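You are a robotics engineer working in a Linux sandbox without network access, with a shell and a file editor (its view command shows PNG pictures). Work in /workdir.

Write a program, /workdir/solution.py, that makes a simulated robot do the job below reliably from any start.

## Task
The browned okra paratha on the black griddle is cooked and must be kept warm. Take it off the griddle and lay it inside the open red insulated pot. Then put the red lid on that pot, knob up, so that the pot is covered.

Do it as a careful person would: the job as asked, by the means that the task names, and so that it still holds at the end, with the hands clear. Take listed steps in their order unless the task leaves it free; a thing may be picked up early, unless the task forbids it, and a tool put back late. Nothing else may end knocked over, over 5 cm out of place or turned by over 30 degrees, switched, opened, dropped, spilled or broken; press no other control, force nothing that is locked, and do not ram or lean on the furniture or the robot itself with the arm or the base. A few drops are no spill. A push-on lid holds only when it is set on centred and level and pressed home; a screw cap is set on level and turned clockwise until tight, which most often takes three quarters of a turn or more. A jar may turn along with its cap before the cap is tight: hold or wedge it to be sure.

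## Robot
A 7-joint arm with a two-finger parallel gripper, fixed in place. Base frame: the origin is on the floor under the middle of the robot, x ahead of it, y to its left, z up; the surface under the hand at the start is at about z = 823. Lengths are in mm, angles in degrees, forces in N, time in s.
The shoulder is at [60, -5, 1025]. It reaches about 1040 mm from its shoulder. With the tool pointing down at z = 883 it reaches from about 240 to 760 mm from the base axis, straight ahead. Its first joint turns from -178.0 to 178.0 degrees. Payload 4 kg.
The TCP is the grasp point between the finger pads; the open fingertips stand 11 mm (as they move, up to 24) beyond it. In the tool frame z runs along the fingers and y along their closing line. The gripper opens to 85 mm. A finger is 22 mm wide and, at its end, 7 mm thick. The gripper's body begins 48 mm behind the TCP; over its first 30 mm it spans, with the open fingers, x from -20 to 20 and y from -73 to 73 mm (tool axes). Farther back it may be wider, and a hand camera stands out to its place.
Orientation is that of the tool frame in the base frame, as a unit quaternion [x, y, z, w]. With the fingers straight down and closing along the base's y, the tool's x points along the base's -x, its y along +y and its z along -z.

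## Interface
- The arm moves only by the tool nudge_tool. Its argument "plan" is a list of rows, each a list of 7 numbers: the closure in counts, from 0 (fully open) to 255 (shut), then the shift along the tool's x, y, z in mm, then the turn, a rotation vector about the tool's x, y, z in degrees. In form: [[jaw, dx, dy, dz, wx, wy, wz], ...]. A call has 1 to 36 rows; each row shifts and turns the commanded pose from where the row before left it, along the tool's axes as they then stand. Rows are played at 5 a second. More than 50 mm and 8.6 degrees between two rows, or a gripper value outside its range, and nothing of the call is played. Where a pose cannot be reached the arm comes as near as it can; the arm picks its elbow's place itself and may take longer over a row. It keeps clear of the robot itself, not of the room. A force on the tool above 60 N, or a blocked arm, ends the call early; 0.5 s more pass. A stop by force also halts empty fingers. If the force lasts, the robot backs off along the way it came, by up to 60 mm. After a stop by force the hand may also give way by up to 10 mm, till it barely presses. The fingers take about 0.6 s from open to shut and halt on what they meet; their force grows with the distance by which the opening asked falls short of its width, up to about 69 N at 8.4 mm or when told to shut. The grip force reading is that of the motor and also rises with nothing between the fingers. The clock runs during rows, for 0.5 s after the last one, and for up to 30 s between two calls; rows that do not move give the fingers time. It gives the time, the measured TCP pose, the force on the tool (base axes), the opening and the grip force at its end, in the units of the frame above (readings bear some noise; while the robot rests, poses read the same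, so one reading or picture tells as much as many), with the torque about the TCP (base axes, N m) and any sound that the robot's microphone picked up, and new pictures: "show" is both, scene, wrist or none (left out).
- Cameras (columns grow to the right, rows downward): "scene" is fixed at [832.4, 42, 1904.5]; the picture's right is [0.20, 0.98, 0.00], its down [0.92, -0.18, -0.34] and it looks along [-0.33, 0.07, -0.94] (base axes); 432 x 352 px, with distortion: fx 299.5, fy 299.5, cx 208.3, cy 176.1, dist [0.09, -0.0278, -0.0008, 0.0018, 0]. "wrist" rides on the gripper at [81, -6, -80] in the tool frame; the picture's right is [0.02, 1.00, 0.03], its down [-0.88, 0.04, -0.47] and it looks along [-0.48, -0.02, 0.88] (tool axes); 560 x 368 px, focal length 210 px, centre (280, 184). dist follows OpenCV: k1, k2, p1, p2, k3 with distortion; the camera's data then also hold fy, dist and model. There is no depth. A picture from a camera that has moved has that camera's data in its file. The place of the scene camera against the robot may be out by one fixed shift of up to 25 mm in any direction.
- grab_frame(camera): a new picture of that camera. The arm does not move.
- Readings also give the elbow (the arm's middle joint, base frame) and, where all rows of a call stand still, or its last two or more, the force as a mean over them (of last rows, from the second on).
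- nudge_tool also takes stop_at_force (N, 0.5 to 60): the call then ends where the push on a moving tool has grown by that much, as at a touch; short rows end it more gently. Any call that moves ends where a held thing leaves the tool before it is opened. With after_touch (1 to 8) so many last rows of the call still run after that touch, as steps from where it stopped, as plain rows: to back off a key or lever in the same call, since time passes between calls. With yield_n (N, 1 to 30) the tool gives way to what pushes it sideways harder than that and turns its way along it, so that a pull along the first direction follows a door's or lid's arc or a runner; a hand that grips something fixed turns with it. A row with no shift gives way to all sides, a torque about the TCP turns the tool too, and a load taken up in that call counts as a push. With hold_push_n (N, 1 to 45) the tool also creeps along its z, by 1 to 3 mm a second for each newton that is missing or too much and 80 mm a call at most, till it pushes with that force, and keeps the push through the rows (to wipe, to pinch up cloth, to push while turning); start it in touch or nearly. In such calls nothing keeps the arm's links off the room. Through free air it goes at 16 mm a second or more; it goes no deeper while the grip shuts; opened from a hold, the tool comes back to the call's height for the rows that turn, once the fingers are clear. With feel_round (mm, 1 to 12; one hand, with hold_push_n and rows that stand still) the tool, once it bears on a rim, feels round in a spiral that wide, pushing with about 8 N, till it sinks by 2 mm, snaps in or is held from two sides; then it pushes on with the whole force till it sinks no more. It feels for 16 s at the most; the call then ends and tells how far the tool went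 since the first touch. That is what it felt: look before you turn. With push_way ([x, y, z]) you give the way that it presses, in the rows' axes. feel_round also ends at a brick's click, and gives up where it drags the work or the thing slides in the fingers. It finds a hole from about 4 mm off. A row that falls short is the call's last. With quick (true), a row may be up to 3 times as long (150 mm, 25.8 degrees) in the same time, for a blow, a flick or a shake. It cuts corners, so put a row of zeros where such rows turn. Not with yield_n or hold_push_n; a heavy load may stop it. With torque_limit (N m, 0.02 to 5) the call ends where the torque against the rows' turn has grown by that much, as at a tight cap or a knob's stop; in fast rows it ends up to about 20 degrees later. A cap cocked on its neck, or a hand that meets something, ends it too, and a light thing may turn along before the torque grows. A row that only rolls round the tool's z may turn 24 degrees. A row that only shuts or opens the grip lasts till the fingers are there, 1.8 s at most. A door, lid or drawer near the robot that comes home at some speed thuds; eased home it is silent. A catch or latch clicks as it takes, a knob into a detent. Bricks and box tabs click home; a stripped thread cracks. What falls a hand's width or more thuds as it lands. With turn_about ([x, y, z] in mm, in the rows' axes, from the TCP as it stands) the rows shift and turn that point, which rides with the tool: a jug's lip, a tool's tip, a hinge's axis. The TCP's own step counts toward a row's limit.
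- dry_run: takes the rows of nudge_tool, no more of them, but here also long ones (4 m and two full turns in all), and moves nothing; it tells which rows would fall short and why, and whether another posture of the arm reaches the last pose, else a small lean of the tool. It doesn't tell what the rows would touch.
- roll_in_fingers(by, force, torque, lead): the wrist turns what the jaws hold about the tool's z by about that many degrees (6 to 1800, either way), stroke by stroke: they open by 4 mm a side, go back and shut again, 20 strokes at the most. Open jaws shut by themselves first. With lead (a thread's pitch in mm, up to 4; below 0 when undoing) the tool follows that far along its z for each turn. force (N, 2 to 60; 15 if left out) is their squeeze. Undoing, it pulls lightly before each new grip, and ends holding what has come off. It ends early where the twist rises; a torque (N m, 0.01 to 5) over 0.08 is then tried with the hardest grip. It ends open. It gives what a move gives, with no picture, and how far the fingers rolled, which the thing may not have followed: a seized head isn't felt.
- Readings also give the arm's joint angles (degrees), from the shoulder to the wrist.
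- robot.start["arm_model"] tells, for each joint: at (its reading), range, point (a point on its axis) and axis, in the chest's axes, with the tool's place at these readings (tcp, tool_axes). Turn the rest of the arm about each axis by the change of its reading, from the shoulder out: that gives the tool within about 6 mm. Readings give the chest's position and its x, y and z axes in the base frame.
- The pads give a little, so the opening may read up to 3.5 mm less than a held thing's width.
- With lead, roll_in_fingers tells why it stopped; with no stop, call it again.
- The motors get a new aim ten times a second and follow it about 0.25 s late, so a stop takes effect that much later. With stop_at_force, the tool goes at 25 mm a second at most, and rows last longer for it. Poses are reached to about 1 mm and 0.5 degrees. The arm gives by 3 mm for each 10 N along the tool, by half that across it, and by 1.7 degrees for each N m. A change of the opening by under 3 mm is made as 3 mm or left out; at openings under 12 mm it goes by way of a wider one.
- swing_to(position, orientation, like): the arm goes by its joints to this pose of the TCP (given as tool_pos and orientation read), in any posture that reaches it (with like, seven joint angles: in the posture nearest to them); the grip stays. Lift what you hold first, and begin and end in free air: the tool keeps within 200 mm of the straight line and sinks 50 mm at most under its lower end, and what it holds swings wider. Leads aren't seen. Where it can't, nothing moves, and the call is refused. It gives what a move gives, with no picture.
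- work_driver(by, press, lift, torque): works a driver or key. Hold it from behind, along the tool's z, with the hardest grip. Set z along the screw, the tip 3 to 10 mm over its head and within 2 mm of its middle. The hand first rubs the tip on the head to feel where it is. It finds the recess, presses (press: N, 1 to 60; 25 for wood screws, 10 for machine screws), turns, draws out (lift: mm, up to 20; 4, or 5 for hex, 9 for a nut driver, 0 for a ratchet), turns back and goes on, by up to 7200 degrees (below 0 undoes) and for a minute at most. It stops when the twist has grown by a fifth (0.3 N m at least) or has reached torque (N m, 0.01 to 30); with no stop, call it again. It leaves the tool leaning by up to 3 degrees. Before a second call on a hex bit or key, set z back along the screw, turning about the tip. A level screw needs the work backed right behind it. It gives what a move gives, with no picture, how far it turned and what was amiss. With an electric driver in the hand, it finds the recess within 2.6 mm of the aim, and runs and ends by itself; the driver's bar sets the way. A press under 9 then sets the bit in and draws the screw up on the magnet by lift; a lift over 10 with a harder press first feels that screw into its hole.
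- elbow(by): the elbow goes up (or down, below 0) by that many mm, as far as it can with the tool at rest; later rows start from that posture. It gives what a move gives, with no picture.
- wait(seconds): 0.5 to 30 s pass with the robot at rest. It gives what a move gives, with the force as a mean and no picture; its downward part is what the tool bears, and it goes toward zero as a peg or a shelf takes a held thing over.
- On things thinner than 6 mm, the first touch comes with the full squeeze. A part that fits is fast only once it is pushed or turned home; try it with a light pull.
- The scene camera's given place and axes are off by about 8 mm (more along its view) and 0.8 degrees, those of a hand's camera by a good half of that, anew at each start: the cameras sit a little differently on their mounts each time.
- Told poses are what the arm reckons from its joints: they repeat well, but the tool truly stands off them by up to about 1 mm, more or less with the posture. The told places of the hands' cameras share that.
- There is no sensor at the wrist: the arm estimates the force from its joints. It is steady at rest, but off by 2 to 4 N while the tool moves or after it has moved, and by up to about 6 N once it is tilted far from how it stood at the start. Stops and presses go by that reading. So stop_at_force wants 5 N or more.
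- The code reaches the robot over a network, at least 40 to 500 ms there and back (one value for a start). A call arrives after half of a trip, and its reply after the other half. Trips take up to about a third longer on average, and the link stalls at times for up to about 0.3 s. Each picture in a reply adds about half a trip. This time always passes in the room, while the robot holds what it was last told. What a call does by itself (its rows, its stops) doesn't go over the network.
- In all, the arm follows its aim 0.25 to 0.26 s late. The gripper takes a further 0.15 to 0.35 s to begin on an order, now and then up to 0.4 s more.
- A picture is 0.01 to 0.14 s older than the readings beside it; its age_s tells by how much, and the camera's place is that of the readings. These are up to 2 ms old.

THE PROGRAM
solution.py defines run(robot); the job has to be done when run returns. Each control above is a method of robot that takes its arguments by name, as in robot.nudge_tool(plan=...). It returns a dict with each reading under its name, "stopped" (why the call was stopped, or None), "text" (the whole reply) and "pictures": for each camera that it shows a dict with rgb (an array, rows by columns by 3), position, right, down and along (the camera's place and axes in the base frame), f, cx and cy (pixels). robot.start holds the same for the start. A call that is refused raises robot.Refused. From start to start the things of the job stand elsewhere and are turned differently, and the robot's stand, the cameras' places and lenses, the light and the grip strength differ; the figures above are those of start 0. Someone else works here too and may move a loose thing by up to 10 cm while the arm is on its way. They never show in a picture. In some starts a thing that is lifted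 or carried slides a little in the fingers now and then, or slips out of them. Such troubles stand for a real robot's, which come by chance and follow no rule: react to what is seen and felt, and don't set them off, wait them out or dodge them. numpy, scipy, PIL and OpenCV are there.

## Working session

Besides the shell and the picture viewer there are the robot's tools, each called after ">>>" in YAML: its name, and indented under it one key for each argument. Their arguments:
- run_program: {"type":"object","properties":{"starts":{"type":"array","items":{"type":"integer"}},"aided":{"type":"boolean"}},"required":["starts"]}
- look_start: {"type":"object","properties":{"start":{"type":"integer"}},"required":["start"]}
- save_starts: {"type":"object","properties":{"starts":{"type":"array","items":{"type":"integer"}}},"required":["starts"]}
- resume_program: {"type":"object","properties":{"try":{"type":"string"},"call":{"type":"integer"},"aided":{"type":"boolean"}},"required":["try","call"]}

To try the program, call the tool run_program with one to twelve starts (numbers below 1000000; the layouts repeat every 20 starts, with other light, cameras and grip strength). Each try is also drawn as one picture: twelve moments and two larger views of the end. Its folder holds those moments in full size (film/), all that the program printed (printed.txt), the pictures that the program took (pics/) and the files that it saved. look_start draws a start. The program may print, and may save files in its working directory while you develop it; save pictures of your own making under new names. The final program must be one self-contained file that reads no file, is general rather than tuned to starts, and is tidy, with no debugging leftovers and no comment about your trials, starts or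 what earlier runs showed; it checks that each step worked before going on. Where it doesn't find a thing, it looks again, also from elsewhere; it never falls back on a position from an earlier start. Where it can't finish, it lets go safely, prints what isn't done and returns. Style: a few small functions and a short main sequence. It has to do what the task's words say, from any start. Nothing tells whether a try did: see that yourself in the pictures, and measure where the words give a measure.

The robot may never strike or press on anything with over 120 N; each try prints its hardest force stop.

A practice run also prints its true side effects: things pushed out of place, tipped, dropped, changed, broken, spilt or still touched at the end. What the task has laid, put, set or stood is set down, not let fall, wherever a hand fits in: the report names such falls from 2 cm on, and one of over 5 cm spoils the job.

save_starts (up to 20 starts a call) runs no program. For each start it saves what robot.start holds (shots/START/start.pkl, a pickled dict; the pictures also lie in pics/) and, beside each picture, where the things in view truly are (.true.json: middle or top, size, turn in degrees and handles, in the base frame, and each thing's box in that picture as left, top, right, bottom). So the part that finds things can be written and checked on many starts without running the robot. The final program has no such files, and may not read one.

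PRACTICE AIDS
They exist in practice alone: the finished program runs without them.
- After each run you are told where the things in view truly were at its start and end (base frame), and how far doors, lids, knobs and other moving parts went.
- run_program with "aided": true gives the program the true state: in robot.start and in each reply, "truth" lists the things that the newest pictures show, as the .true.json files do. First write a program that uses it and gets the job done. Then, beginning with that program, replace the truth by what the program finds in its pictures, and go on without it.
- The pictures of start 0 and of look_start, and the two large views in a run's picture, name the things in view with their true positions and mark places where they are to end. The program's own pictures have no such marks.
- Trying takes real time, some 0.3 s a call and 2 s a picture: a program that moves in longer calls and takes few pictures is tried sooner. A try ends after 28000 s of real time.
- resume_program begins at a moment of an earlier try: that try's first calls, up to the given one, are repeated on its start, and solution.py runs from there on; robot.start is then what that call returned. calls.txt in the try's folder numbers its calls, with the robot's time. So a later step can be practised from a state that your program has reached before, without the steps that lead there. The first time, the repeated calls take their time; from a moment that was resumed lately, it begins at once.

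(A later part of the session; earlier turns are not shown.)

View /workdir/pics/m1.png

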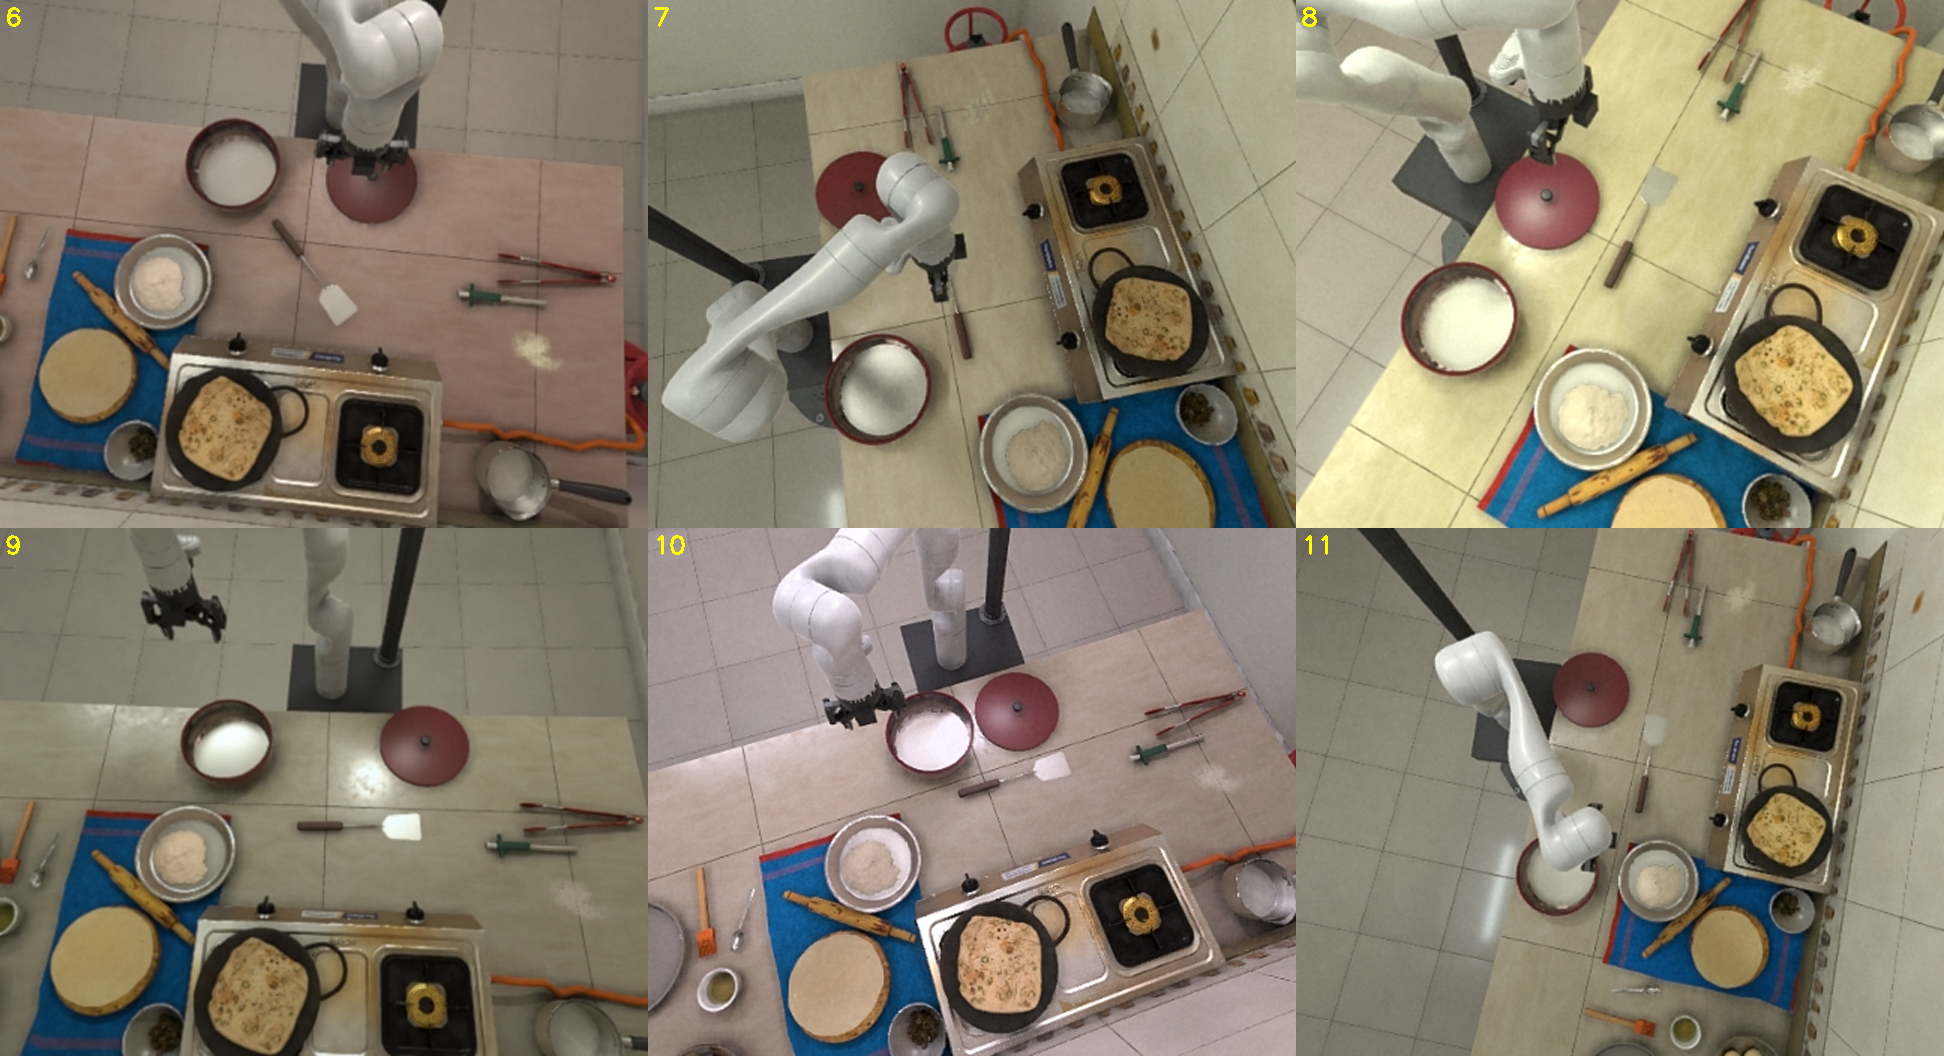

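View /workdir/pics/m2.png

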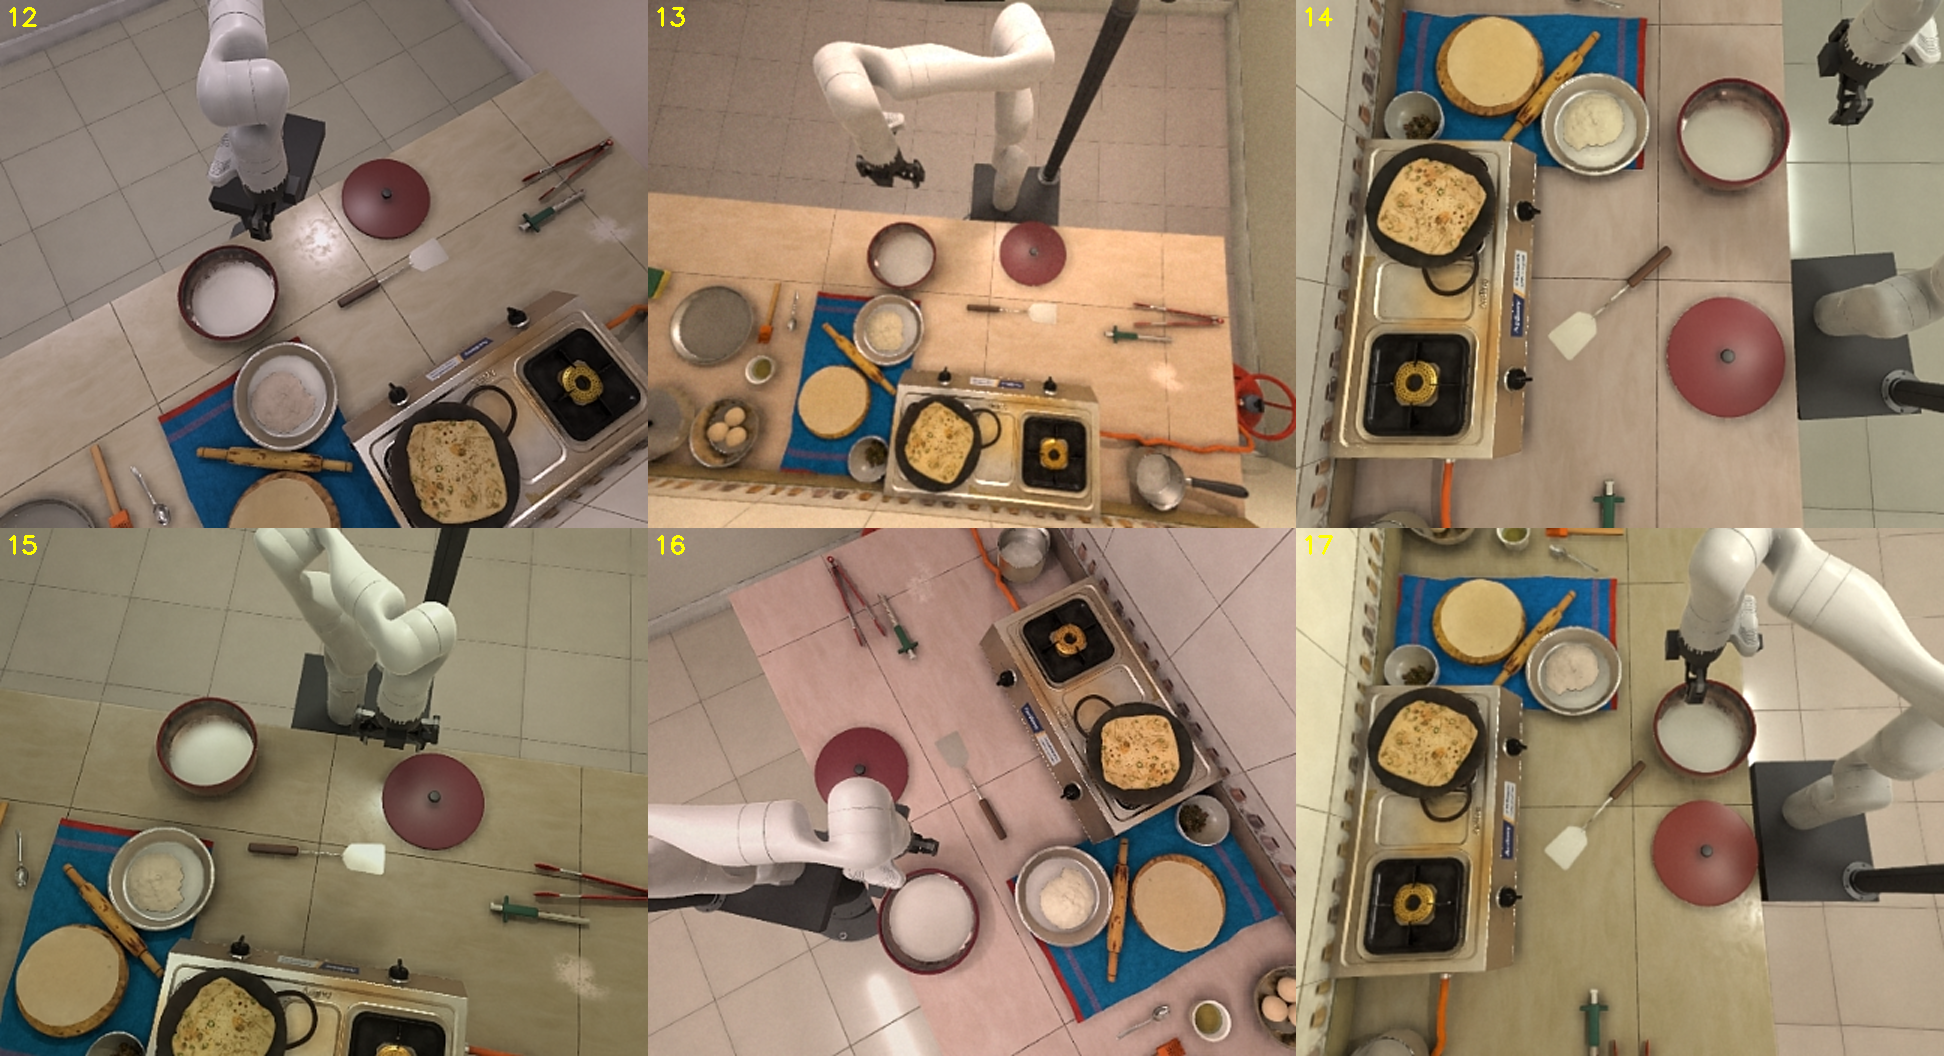

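```bash
cd /workdir; mkdir -p dev; cat > dev/lib.py <<'EOF'
import numpy as np, cv2, pickle
from scipy.spatial.transform import Rotation as Rot
UP=np.array([0,0,1.])
SH=np.array([60.,0,1025])
def ori(az,tilt=0,roll=0):
    """tool down, camera on far side (heading az), leaning outward by tilt"""
    return Rot.from_euler('z',az,degrees=True)*Rot.from_euler('y',-tilt,degrees=True)*Rot.from_euler('x',180,degrees=True)*Rot.from_euler('z',roll,degrees=True)
def azi(p): return np.degrees(np.arctan2(p[1]-SH[1],p[0]-SH[0]))
def hd(az): return np.array([np.cos(np.radians(az)),np.sin(np.radians(az)),0])
class Arm:
    def __init__(s,robot,jaw=0):
        s.robot=robot; s.jaw=jaw; s.T={}; s.n=0; s.take(robot.start,'start')
    def take(s,r,tag=''):
        s.r=r; s.p=np.array(r['tool_pos']); s.R=Rot.from_quat(r['orientation']); s.f=np.array(r['ft_force'])
        for t in r.get('truth') or []:
            if isinstance(t,dict): s.T[t['name']]=t
        print(tag,'t',r['time_s'],'p',r['tool_pos'],'f',r['ft_force'],'m',r['moment'],'w',r['grip_width'],r['gripper_force'],'j',r['joint angles'],'STOP' if r['stopped'] else '',r['stopped'] or '', {k:v for k,v in r.items() if k not in ('time_s','tool_pos','ft_force','moment','grip_width','gripper_force','joint angles','stopped','text','pictures','truth','orientation','elbow','chest position','chest axes','arm_model')} or '')
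        if r.get('pictures'):
            pickle.dump(r,open(f'r{s.n:02d}_{tag}.pkl','wb')); s.n+=1
        return r
    def rows(s,p0,R0,p,R,step=40,turn=8):
        rv=(R0.inv()*R).as_rotvec(degrees=True); d=np.asarray(p)-p0
        n=max(1,int(np.ceil(max(np.linalg.norm(d)/step,np.linalg.norm(rv)/turn))))
        return [[s.jaw,*map(float,(R0*Rot.from_rotvec(rv*i/n,degrees=True)).inv().apply(d/n)),*map(float,rv/n)] for i in range(n)]
    def go(s,p,R=None,step=40,turn=8,tag='go',**kw):
        R=s.R if R is None else R
        rows=s.rows(s.p,s.R,p,R,step,turn)
        show=kw.pop('show',None)
        while rows:
            part,rows=rows[:36],rows[36:]
            k=dict(kw)
            if show and not rows: k['show']=show
            r=s.take(s.robot.nudge_tool(plan=part,**k),tag)
            if r['stopped']: break
        print('    err',np.round(s.p-p,1),round((R.inv()*s.R).magnitude()*57.3,2))
        return r
    def grip(s,jaw,n=3,tag='grip',**kw):
        s.jaw=jaw
        return s.take(s.robot.nudge_tool(plan=[[jaw,0,0,0,0,0,0]]*n,**kw),tag)
    def swing(s,p,R,like=None):
        k={} if like is None else dict(like=[float(x) for x in like])
        return s.take(s.robot.swing_to(position=[float(x) for x in p],orientation=[float(x) for x in R.as_quat()],**k),'swing')
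EOF
cat > dev/e1.py <<'EOF'
def run(robot):
    a=Arm(robot)
    print(robot.start['truth'])
    P=np.array(a.T['okra paratha']['centre']); pot=np.array(a.T['insulated bread casserole']['centre']); lid=np.array(a.T['casserole lid']['centre'])
    az=azi(P); u=hd(az)
    a.swing(SH+u*400+UP*150,ori(az,20),like=[-az,10,0,80,0,70,0])
    a.grip(0,1,show='both',tag='home')
    a.go(pot+UP*200,ori(azi(pot),0),show='both',tag='pot')
    a.go(lid+UP*200,ori(azi(lid),0),show='both',tag='lid')
    a.go(lid+UP*70,ori(azi(lid),0),show='wrist',tag='lid2')
    a.go(SH+u*400+UP*150,ori(az,20))
    a.go(P-u*60+UP*120,ori(az,35),show='both',tag='par')
    a.go(P-u*60+UP*45,ori(az,35),show='both',tag='par2')
    a.go(P-u*220+UP*40,ori(az,80),show='both',tag='side')
    print(a.r['text'])
EOF
cat dev/lib.py dev/e1.py > solution.py
```

```text
(no output)
```

>>> run_program:
  starts: [0]
  aided: true

```text
start 0: the program ran to its end; ended at 31 s after 9 calls; force stops 0; side effects: none; picture: runs/003_start0/film.png
truly, at the start (base frame, mm): okra paratha middle [911.0, 172.0, 955.0]; casserole top [334.0, 68.0, 831.0], turned 9.0 degrees; casserole lid middle [314.0, 431.0, 841.0], turned -72.0 degrees; insulated bread casserole middle [334.0, 68.0, 858.0], turned 9.0 degrees; steel flour plate middle [631.0, -64.0, 843.0], turned -86.0 degrees; wooden rolling pin middle [740.0, -141.0, 843.0], turned -123.0 degrees; teaspoon middle [621.0, -407.0, 830.0], turned 3.0 degrees
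truly, at the end (base frame, mm): okra paratha middle [911.0, 172.0, 955.0]; casserole top [334.0, 68.0, 831.0], turned 9.0 degrees; casserole lid middle [314.0, 431.0, 841.0], turned -72.0 degrees; insulated bread casserole middle [334.0, 68.0, 858.0], turned 9.0 degrees; right burner knob middle [741.0, 151.0, 897.0], turned to 0.0 degrees (shut 0.0, open 170.0); iron griddle pan middle [910.0, 196.0, 959.0], turned -86.0 degrees; pan support middle [918.0, 160.0, 936.0], turned -86.0 degrees; steel flour plate middle [631.0, -64.0, 843.0], turned -86.0 degrees; gas stove middle [888.0, 334.0, 877.0], turned -86.0 degrees; steel turner middle [491.0, 351.0, 831.0], turned -88.0 degrees; wooden rolling pin middle [740.0, -141.0, 843.0], turned -123.0 degrees; blue towel middle [803.0, -144.0, 824.0], its own corners [[520.0, 18.0, 825.0], [541.0, -337.0, 825.0], [1097.0, -310.0, 825.0], [1070.0, 44.0, 825.0]], 100% lying open; left burner knob middle [717.0, 478.0, 897.0], turned to 0.0 degrees (shut 0.0, open 170.0); fried okra slice middle [978.0, -36.0, 838.0], turned 59.0 degrees; white bowl middle [1013.0, -33.0, 849.0], turned -86.0 degrees; fried okra slice middle [1027.0, 1.0, 840.0], turned 65.0 degrees
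truly, parts that move: right burner knob turns from 0 (shut) to 170 (open) degrees: 0 at the start, 0 to 0 on the way, 0 at the end; lighter plunger slides from 0 (shut) to 14 (open) mm: -0 at the start, -0 to -0 on the way, -0 at the end; left burner knob turns from 0 (shut) to 170 (open) degrees: 0 at the start, 0 to 0 on the way, 0 at the end
 [140.0, 29.0, 14.0], 'yaw': 3.0, 'tilt': 0, 'foot_top_z': [823.0, 837.0], 'handles': [[602.0, -409.0, 829.0]]}]
swing t 8.4 p [452.1, 79.0, 1174.9] f [-0.2, -1.1, -1.2] m [0.13, -0.04, -0.05] w 85.3 0.2 j [11.2, -2.6, 0.0, 88.8, 0.0, 73.9, 0.1]   
home t 9.4 p [452.1, 79.1, 1174.8] f [-0.3, -1.1, -1.2] m [0.13, -0.04, -0.04] w 85.3 0.0 j [11.2, -2.6, 0.0, 88.8, 0.0, 73.9, 0.0]   {'mean force': [-0.24, -1.06, -1.19], "joints allow a turn about the tool's z of": [170.0, -170.0]}
pot t 11.6 p [334.0, 67.9, 1058.2] f [1.0, -1.5, -0.1] m [0.23, 0.26, 0.02] w 85.3 0.0 j [11.9, -3.1, -1.6, 107.4, -0.2, 75.6, 0.5]   {"joints allow a turn about the tool's z of": [170.0, -170.0]}
    err [ 0.  -0.1  0.2] 0.17
lid t 14.7 p [313.0, 431.4, 1039.4] f [0.5, 1.2, -0.3] m [-0.21, 0.05, 0.03] w 85.3 0.0 j [45.9, 29.2, -23.6, 71.4, 11.4, 82.0, -9.0]   {"joints allow a turn about the tool's z of": [190.0, -220.0]}
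    err [-1.   0.4 -1.6] 0.49
lid2 t 16.6 p [313.9, 431.8, 912.0] f [0.2, 1.3, 0.7] m [-0.22, 0.2, 0.05] w 85.3 0.0 j [45.8, 34.9, -22.0, 86.6, 14.0, 61.1, -11.3]   {"joints allow a turn about the tool's z of": [220.0, -220.0]}
    err [-0.1  0.8  1. ] 0.28
go t 20.7 p [451.4, 77.7, 1172.9] f [0.0, 1.5, -0.9] m [-0.19, 0.11, -0.05] w 85.3 0.0 j [9.5, -3.0, -1.0, 89.6, -0.7, 73.1, 1.0]   {"joints allow a turn about the tool's z of": [170.0, -170.0]}
    err [-0.7 -1.5 -2.1] 0.41
par t 24.5 p [851.5, 158.6, 1075.9] f [-0.6, 0.9, -2.1] m [0.01, -0.08, 0.08] w 85.3 0.1 j [11.2, 49.2, 0.0, 35.3, -0.2, 60.9, 0.4]   {"joints allow a turn about the tool's z of": [190.0, -190.0]}
    err [-0.7 -1.5  0.9] 0.3
par2 t 26.8 p [853.0, 160.9, 998.7] f [-1.5, 1.6, -1.6] m [-0.1, -0.28, -0.05] w 85.3 0.1 j [11.4, 49.5, 0.0, 49.0, 0.1, 46.4, 0.1]   {"joints allow a turn about the tool's z of": [200.0, -200.0]}
    err [ 0.8  0.8 -1.3] 0.34
side t 30.1 p [695.1, 128.3, 995.3] f [-1.0, 1.0, -2.0] m [0.17, -0.05, 0.03] w 85.3 0.0 j [11.8, 38.7, 0.5, 126.6, -0.1, -65.3, -0.6]   {"joints allow a turn about the tool's z of": [320.0, -320.0]}
    err [-0.3 -0.1  0.3] 0.41
time_s: 30.1
tool_pos: [695.1, 128.3, 995.3]
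orientation: [0.763, 0.073, 0.639, -0.065]
ft_force: [-1.0, 1.0, -2.0]
moment: [0.17, -0.05, 0.03]
grip_width: 85.3
gripper_force: 0.0
joint angles: [11.8, 38.7, 0.5, 126.6, -0.1, -65.3, -0.6]
elbow: [319.1, 47.9, 1353.0]
joints allow a turn about the tool's z of: [320.0, -320.0]
chest position: [0.0, 0.1, 1024.9]
chest axes: [[1.0, 0.0, 0.0], [0.0, 1.0, 0.0], [0.0, 0.0, 1.0]]
```

```bash
cd /workdir; ls runs/003_start0 runs/003_start0/*/; cat > dev/mont.py <<'EOF'
import sys,cv2,numpy as np
out,cols,sc=sys.argv[1],int(sys.argv[2]),float(sys.argv[3])
ims=[]
for f in sys.argv[4:]:
    im=cv2.resize(cv2.imread(f),None,fx=sc,fy=sc,interpolation=cv2.INTER_CUBIC if sc>1 else cv2.INTER_AREA)
    cv2.putText(im,f.replace('runs/','').replace('pics/',''),(3,14),0,0.45,(0,255,255),1); ims.append(im)
H=max(i.shape[0] for i in ims);W=max(i.shape[1] for i in ims)
rows=(len(ims)+cols-1)//cols
M=np.zeros((rows*H,cols*W,3),np.uint8)
for k,i in enumerate(ims): M[k//cols*H:k//cols*H+i.shape[0],k%cols*W:k%cols*W+i.shape[1]]=i
cv2.imwrite(out,M)
EOF
python dev/mont.py pics/a.png 2 1.6 runs/003_start0/pics/00[1-9]*wrist.png
python -c "
import pickle,glob
T={}
for f in sorted(glob.glob('runs/003_start0/**/r*.pkl',recursive=True)):
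    for t in pickle.load(open(f,'rb'))['truth']: T[t['name']]=t
for t in T.values(): print(t)
"
```

```text
runs/003_start0:
calls.txt
film
film.png
pics
printed.txt
r00_start.pkl
r01_home.pkl
r02_pot.pkl
r03_lid.pkl
r04_lid2.pkl
r05_par.pkl
r06_par2.pkl
r07_side.pkl
solution.py

runs/003_start0/film/:
00_0s.png
01_8s.png
02_9s.png
03_9s.png
04_12s.png
05_15s.png
06_21s.png
07_24s.png
08_27s.png
09_27s.png
10_30s.png
11_31s.png

runs/003_start0/pics/:
000_scene.json
000_scene.png
000_wrist.json
000_wrist.png
003_scene.json
003_scene.png
003_wrist.json
003_wrist.png
004_scene.json
004_scene.png
004_wrist.json
004_wrist.png
005_scene.json
005_scene.png
005_wrist.json
005_wrist.png
006_wrist.json
006_wrist.png
009_scene.json
009_scene.png
009_wrist.json
009_wrist.png
010_scene.json
010_scene.png
010_wrist.json
010_wrist.png
011_scene.json
011_scene.png
011_wrist.json
011_wrist.png
{'name': 'okra paratha', 'centre': [911.0, 172.0, 955.0], 'corners': [[1001.0, 222.0, 957.0], [867.0, 259.0, 957.0], [812.0, 141.0, 959.0], [951.0, 84.0, 956.0]], 'top_z': 960.0}
{'name': 'casserole', 'top': [334.0, 68.0, 831.0], 'size': [150.0, 150.0], 'yaw': 9.0}
{'name': 'casserole lid', 'centre': [314.0, 431.0, 841.0], 'size': [241.0, 241.0, 37.0], 'yaw': -72.0, 'tilt': 0, 'foot_top_z': [823.0, 860.0]}
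{'name': 'insulated bread casserole', 'centre': [334.0, 68.0, 858.0], 'size': [232.0, 232.0, 71.0], 'yaw': 9.0, 'tilt': 0, 'foot_top_z': [823.0, 894.0]}
{'name': 'steel flour plate', 'centre': [631.0, -64.0, 843.0], 'size': [232.0, 232.0, 35.0], 'yaw': -86.0, 'tilt': 0, 'foot_top_z': [826.0, 861.0]}
{'name': 'wooden rolling pin', 'centre': [740.0, -141.0, 843.0], 'size': [334.0, 35.0, 35.0], 'yaw': -123.0, 'tilt': 0, 'foot_top_z': [826.0, 861.0]}
{'name': 'teaspoon', 'centre': [621.0, -407.0, 830.0], 'size': [140.0, 29.0, 14.0], 'yaw': 3.0, 'tilt': 0, 'foot_top_z': [823.0, 837.0], 'handles': [[602.0, -409.0, 829.0]]}
{'name': 'steel turner', 'centre': [491.0, 351.0, 831.0], 'size': [310.0, 71.0, 17.0], 'yaw': -88.0, 'tilt': 0, 'foot_top_z': [821.0, 840.0]}
{'name': 'right burner knob', 'centre': [741.0, 151.0, 897.0], 'handles': [[731.0, 150.0, 903.0]], 'moves': 'turns', 'axis': [-0.89, -0.07, 0.45], 'pivot': [756.0, 152.0, 890.0], 'now': 0.0, 'shut_open': [0.0, 170.0]}
{'name': 'lighter plunger', 'centre': [529.0, 663.0, 834.0], 'moves': 'slides', 'axis': [-0.08, 1.0, 0.0], 'now': -0.0, 'shut_open': [0.0, 14.0]}
{'name': 'gas lighter', 'centre': [521.0, 771.0, 834.0], 'size': [185.0, 60.0, 22.0], 'yaw': -86.0, 'tilt': 0, 'foot_top_z': [823.0, 845.0]}
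{'name': 'left burner knob', 'centre': [717.0, 478.0, 897.0], 'handles': [[706.0, 477.0, 903.0]], 'moves': 'turns', 'axis': [-0.89, -0.07, 0.45], 'pivot': [731.0, 479.0, 890.0], 'now': 0.0, 'shut_open': [0.0, 170.0]}
{'name': 'iron griddle pan', 'centre': [910.0, 196.0, 959.0], 'size': [299.0, 246.0, 26.0], 'yaw': -86.0, 'tilt': 0, 'foot_top_z': [946.0, 972.0]}
{'name': 'gas stove', 'centre': [888.0, 334.0, 877.0], 'size': [629.0, 330.0, 109.0], 'yaw': -86.0, 'tilt': 0, 'foot_top_z': [823.0, 932.0]}
{'name': 'fried okra slice', 'centre': [1027.0, 1.0, 840.0], 'size': [15.0, 17.0, 6.0], 'yaw': 65.0, 'tilt': 33, 'foot_top_z': [833.0, 847.0]}
{'name': 'white bowl', 'centre': [1013.0, -33.0, 849.0], 'size': [124.0, 124.0, 47.0], 'yaw': -86.0, 'tilt': 0, 'foot_top_z': [826.0, 873.0]}
{'name': 'brass burner head', 'centre': [895.0, 496.0, 931.0], 'size': [76.0, 76.0, 16.0], 'yaw': -86.0, 'tilt': 0, 'foot_top_z': [923.0, 939.0]}
{'name': 'pan support', 'centre': [918.0, 160.0, 936.0], 'size': [181.0, 181.0, 26.0], 'yaw': -86.0, 'tilt': 0, 'foot_top_z': [923.0, 949.0]}
{'name': 'blue towel', 'centre': [803.0, -144.0, 824.0], 'corners': [[1097.0, -310.0, 825.0], [1070.0, 44.0, 825.0], [520.0, 18.0, 825.0], [541.0, -337.0, 825.0]], 'top_z': 825.0, 'own_corners': [[520.0, 18.0, 825.0], [541.0, -337.0, 825.0], [1097.0, -310.0, 825.0], [1070.0, 44.0, 825.0]], 'lies_open': 1.0}
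```

View /workdir/pics/a.png

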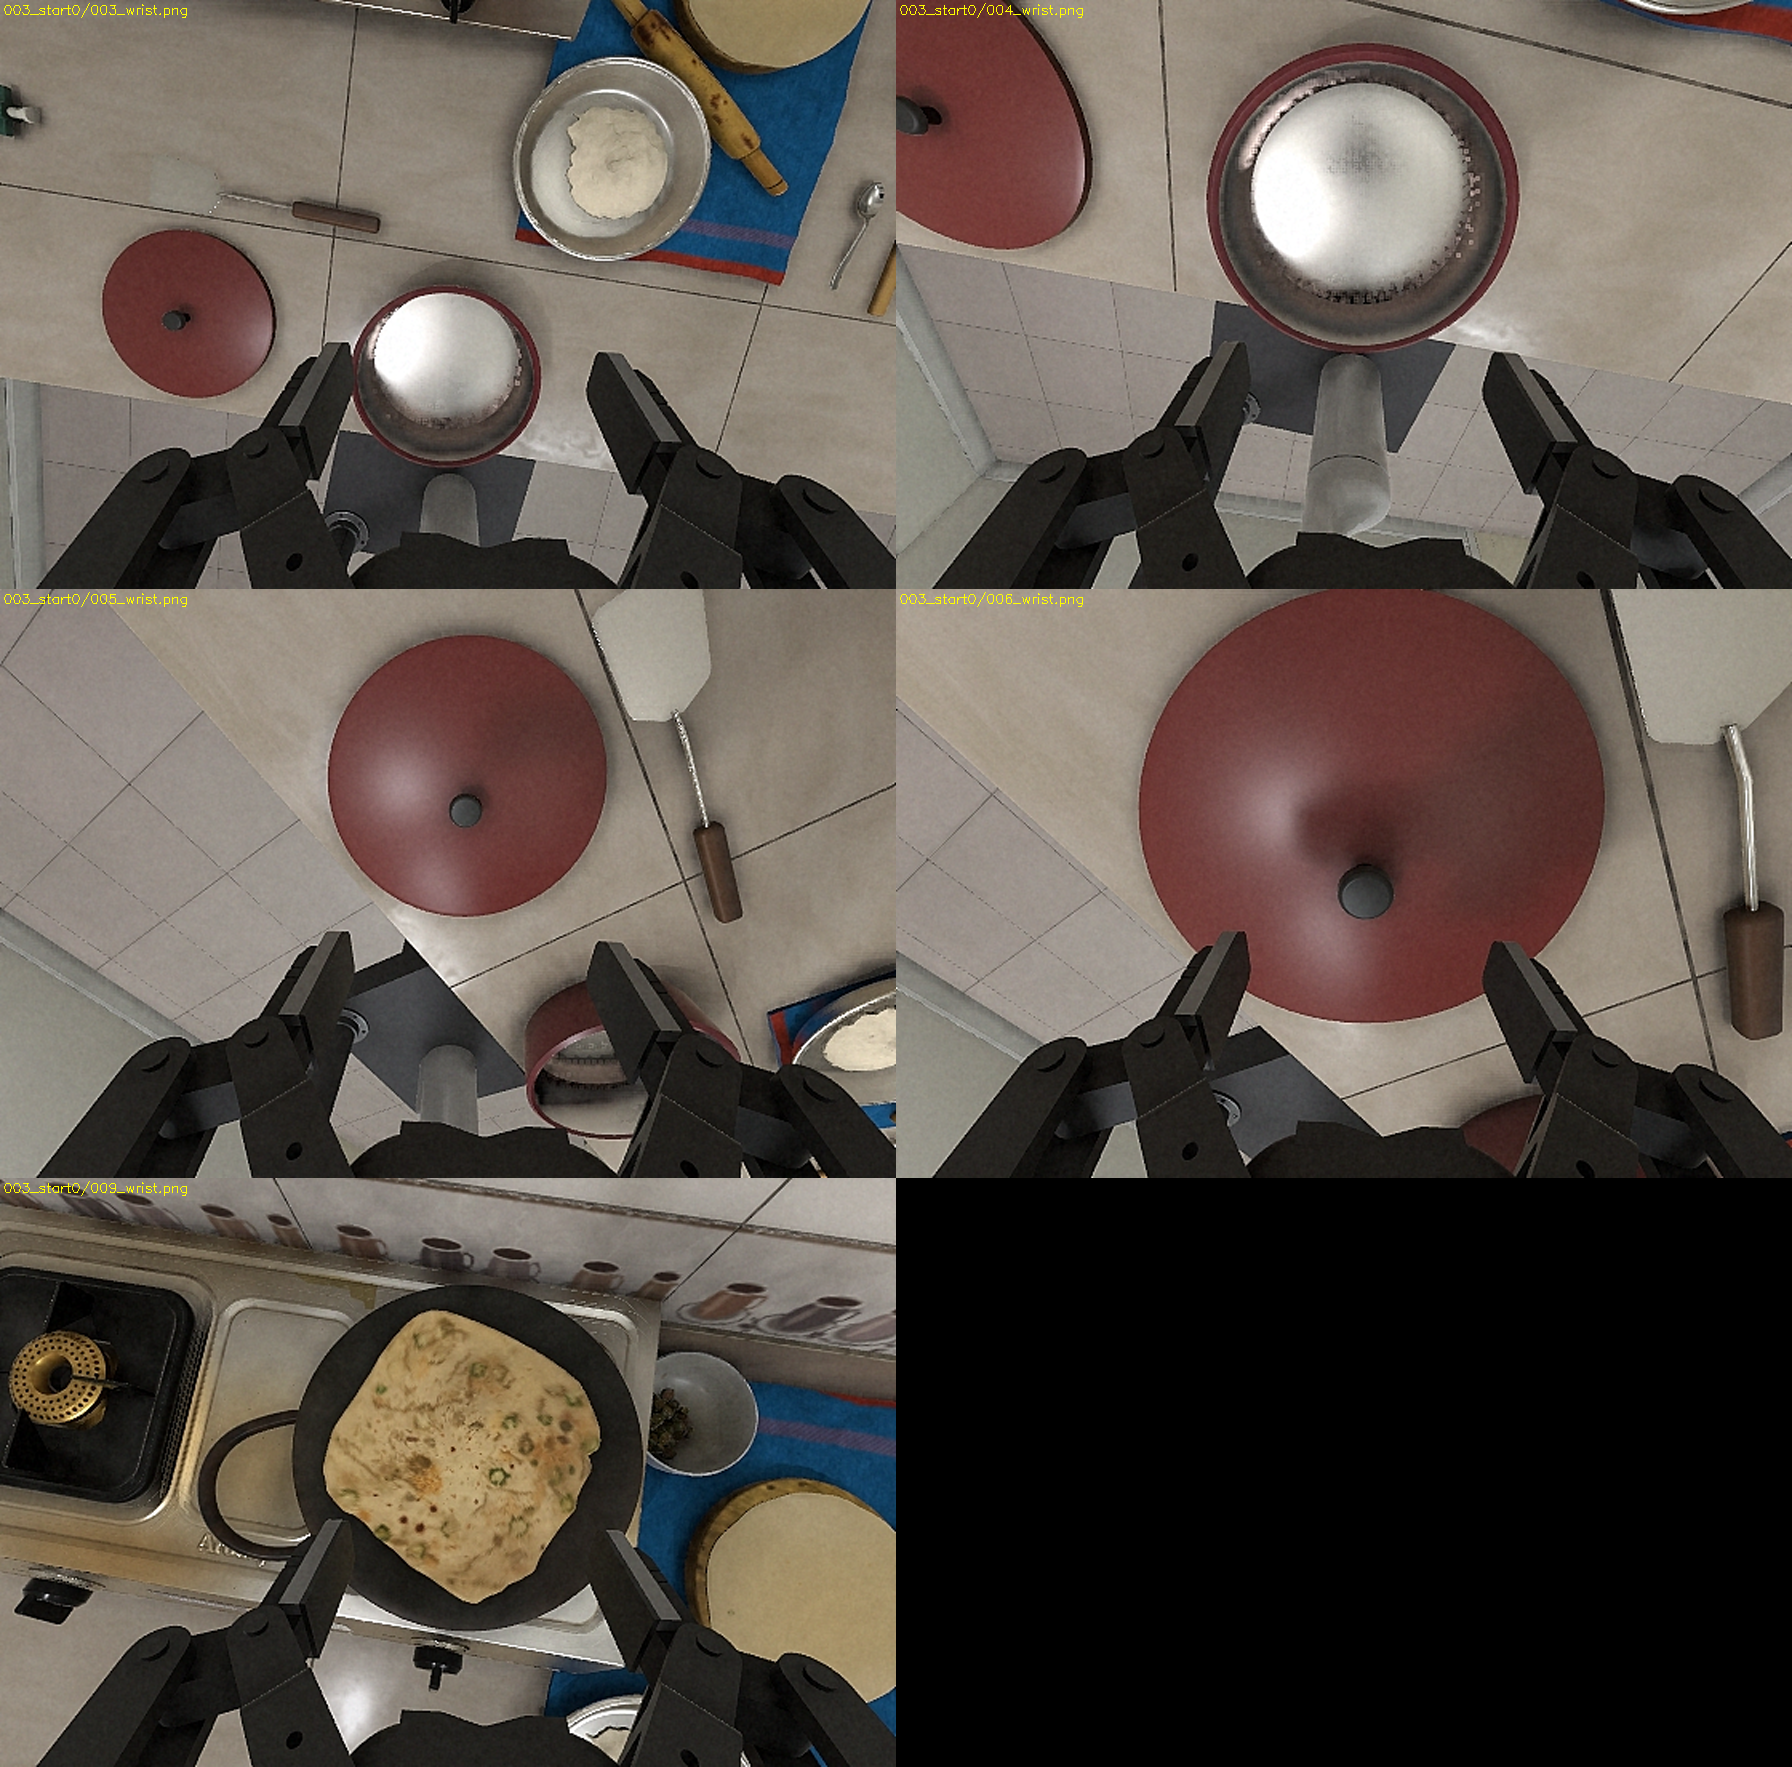

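View /workdir/runs/003_start0/film.png

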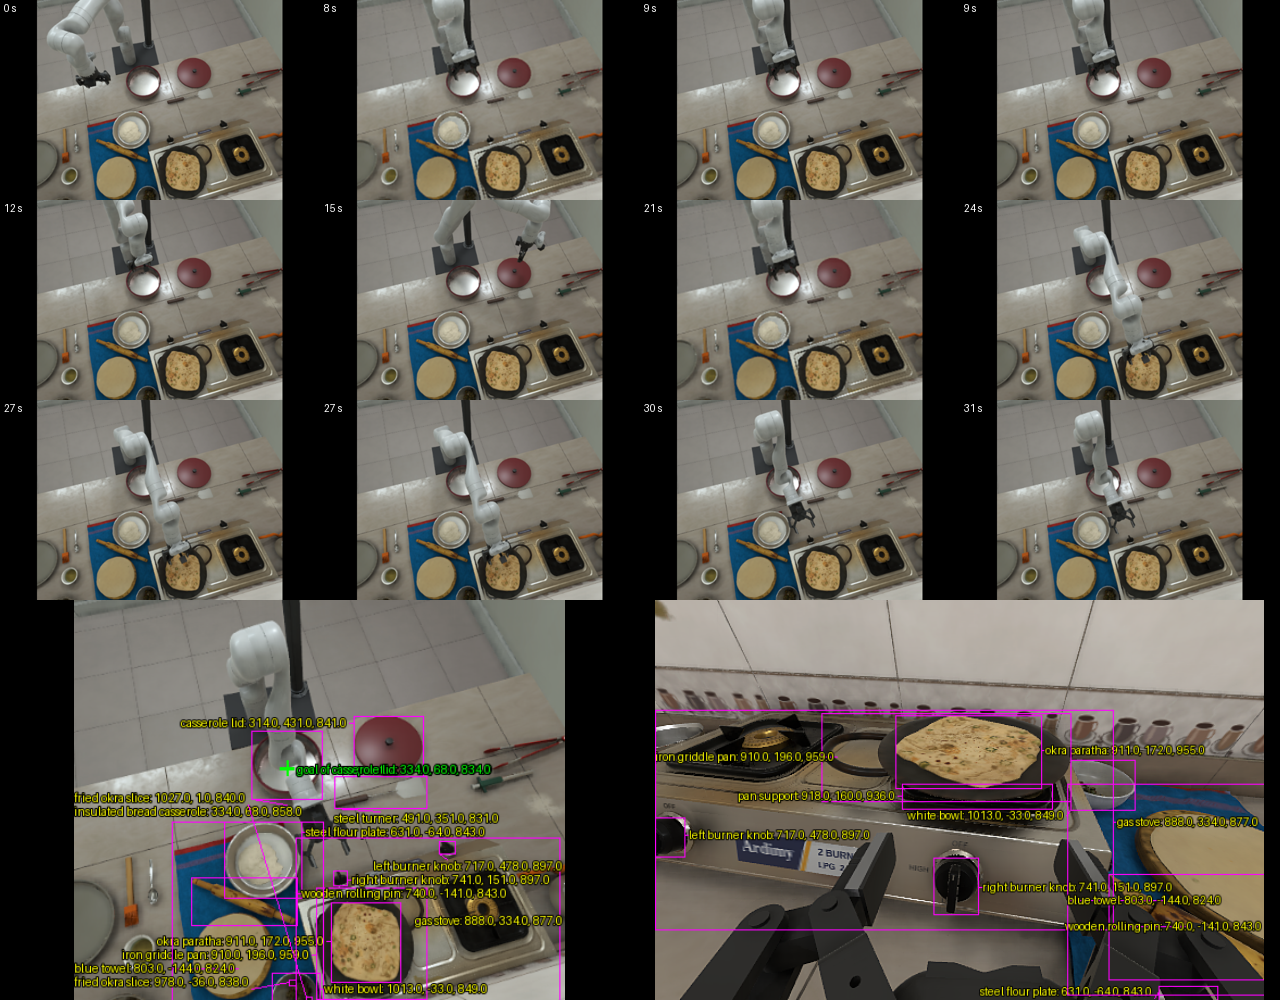

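```bash
cd /workdir; cat >> dev/lib.py <<'EOF'
def cnt(w): return float(np.clip(255*(1-w/85),0,255))
def tip(w): return 11+np.sqrt(57**2-(37.6-(85-w)/2)**2)-42.8
EOF
sed -i "s/'arm_model')} or '')/'arm_model',\"joints allow a turn about the tool's z of\")} or '')/" dev/lib.py
cat > dev/e2.py <<'EOF'
def run(robot):
    a=Arm(robot)
    P=np.array(a.T['okra paratha']['centre']); pot=np.array(a.T['insulated bread casserole']['centre']); lid=np.array(a.T['casserole lid']['centre'])
    az=azi(P); u=hd(az)
    a.swing(SH+u*400+UP*150,ori(az,20),like=[az,10,0,80,0,70,0])
    R=ori(az,28); z=R.apply([0,0,1])
    G=P-u*55
    a.jaw=cnt(55)
    a.go(G+UP*70-z*tip(55),R)
    a.go(G+UP*18-z*tip(55),R,show='wrist',tag='above')
    a.go(G-UP*10-z*tip(55),R,step=1.5,stop_at_force=6,tag='touch')
    a.grip(a.jaw,3,show='wrist')
    for w in (45,35,25,16,10):
        a.grip(cnt(w),3,show='wrist',tag=f'w{w}')
        print(a.T['okra paratha'])
    a.go(a.p+UP*30,R,step=5,show='both',tag='lift')
    print(a.T['okra paratha'])
    a.go(a.p+UP*100-u*40,R,step=10,show='both',tag='lift')
    print(a.T['okra paratha'])
EOF
cat dev/lib.py dev/e2.py > solution.py
```

```text
(no output)
```

>>> run_program:
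  starts: [0]
  aided: true

```text
start 0: the program ran to its end; ended at 39 s after 12 calls; force stops 0; side effects: none; picture: runs/004_start0/film.png
truly, at the start (base frame, mm): okra paratha middle [911.0, 172.0, 955.0]; casserole top [334.0, 68.0, 831.0], turned 9.0 degrees; casserole lid middle [314.0, 431.0, 841.0], turned -72.0 degrees; insulated bread casserole middle [334.0, 68.0, 858.0], turned 9.0 degrees; steel flour plate middle [631.0, -64.0, 843.0], turned -86.0 degrees; wooden rolling pin middle [740.0, -141.0, 843.0], turned -123.0 degrees; teaspoon middle [621.0, -407.0, 830.0], turned 3.0 degrees
truly, at the end (base frame, mm): okra paratha middle [900.0, 170.0, 955.0]; casserole top [334.0, 68.0, 831.0], turned 9.0 degrees; casserole lid middle [314.0, 431.0, 841.0], turned -72.0 degrees; insulated bread casserole middle [334.0, 68.0, 858.0], turned 9.0 degrees; iron griddle pan middle [910.0, 196.0, 959.0], turned -86.0 degrees; right burner knob middle [741.0, 151.0, 897.0], turned to 0.0 degrees (shut 0.0, open 170.0); gas stove middle [888.0, 334.0, 877.0], turned -86.0 degrees; fried okra slice middle [980.0, -23.0, 845.0], turned -72.0 degrees; fried okra slice middle [987.0, -15.0, 844.0], turned 49.0 degrees; fried okra slice middle [998.0, -12.0, 847.0], turned 38.0 degrees; fried okra slice middle [991.0, -26.0, 843.0], turned 96.0 degrees; fried okra slice middle [978.0, -36.0, 838.0], turned 59.0 degrees; fried okra slice middle [1008.0, -15.0, 844.0], turned 122.0 degrees; fried okra slice middle [1027.0, 1.0, 840.0], turned 65.0 degrees; white bowl middle [1013.0, -33.0, 849.0], turned -86.0 degrees; fried okra slice middle [1018.0, -25.0, 845.0], turned -167.0 degrees
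truly, parts that move: right burner knob turns from 0 (shut) to 170 (open) degrees: 0 at the start, 0 to 0 on the way, 0 at the end; left burner knob turns from 0 (shut) to 170 (open) degrees: 0 at the start, 0 to 0 on the way, 0 at the end
6, 0.6]   {'mean force': [0.61, 2.87, 2.54]}
{'name': 'okra paratha', 'centre': [911.0, 172.0, 955.0], 'corners': [[1001.0, 222.0, 957.0], [873.0, 261.0, 958.0], [811.0, 141.0, 959.0], [945.0, 82.0, 957.0]], 'top_z': 960.0}
w35 t 27.5 p [848.9, 159.4, 978.6] f [-1.0, 1.3, 2.2] m [-0.07, -0.12, -0.04] w 35.7 0.1 j [11.6, 54.8, 1.0, 38.1, -1.0, 58.8, 0.6]   {'mean force': [-0.52, 2.16, 2.64]}
{'name': 'okra paratha', 'centre': [911.0, 172.0, 955.0], 'corners': [[1001.0, 222.0, 957.0], [871.0, 259.0, 958.0], [811.0, 141.0, 959.0], [950.0, 84.0, 956.0]], 'top_z': 960.0}
w25 t 29.7 p [848.8, 160.4, 979.4] f [-1.1, 1.0, 3.4] m [0.08, -0.19, 0.04] w 22.9 1.3 j [11.6, 55.0, 1.0, 37.5, -1.1, 59.3, 0.7]   {'mean force': [-1.16, 1.05, 3.11]}
{'name': 'okra paratha', 'centre': [911.0, 172.0, 955.0], 'corners': [[1004.0, 214.0, 959.0], [870.0, 258.0, 958.0], [810.0, 142.0, 959.0], [943.0, 82.0, 957.0]], 'top_z': 960.0}
w16 t 31.7 p [848.6, 160.5, 979.6] f [-0.9, 1.1, 3.1] m [0.14, -0.23, 0.01] w 15.1 1.2 j [11.6, 54.7, 0.9, 38.3, -1.1, 58.6, 0.7]   {'mean force': [-0.95, 1.07, 3.07]}
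{'name': 'okra paratha', 'centre': [911.0, 172.0, 955.0], 'corners': [[1004.0, 214.0, 959.0], [875.0, 259.0, 957.0], [810.0, 142.0, 959.0], [942.0, 82.0, 957.0]], 'top_z': 960.0}
w10 t 33.6 p [848.8, 159.7, 980.1] f [-1.8, 0.6, 4.9] m [-0.06, -0.18, -0.05] w 10.4 0.0 j [11.5, 54.7, 0.8, 38.2, -1.1, 58.6, 0.9]   {'mean force': [-1.27, 0.96, 3.79]}
{'name': 'okra paratha', 'centre': [911.0, 173.0, 955.0], 'corners': [[1001.0, 222.0, 957.0], [872.0, 256.0, 956.0], [815.0, 138.0, 961.0], [944.0, 85.0, 956.0]], 'top_z': 965.0}
lift t 35.2 p [849.0, 159.6, 994.4] f [-1.4, 0.1, -1.5] m [-0.06, -0.13, -0.12] w 10.4 0.1 j [11.8, 55.4, 1.4, 33.9, -0.9, 63.0, 0.1] STOP stopped in row 4: the held thing left the tool; the commanded pose is now the measured one {'stopped in row 4': 'the held thing left the tool; the commanded pose is now the measured one'}
    err [  0.2  -0.1 -15.7] 0.41
{'name': 'okra paratha', 'centre': [910.0, 173.0, 958.0], 'corners': [[1001.0, 222.0, 957.0], [872.0, 256.0, 957.0], [813.0, 144.0, 971.0], [944.0, 85.0, 956.0]], 'top_z': 980.0}
lift t 38.5 p [809.5, 151.4, 1093.7] f [-0.2, 0.6, -2.4] m [-0.14, -0.2, -0.09] w 10.4 0.1 j [11.5, 47.5, 1.0, 31.8, -1.1, 72.7, 0.2]   
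    err [-0.3 -0.3 -0.7] 0.32
{'name': 'okra paratha', 'centre': [900.0, 170.0, 955.0], 'corners': [[996.0, 211.0, 958.0], [859.0, 254.0, 958.0], [798.0, 140.0, 961.0], [935.0, 83.0, 955.0]], 'top_z': 962.0}
```

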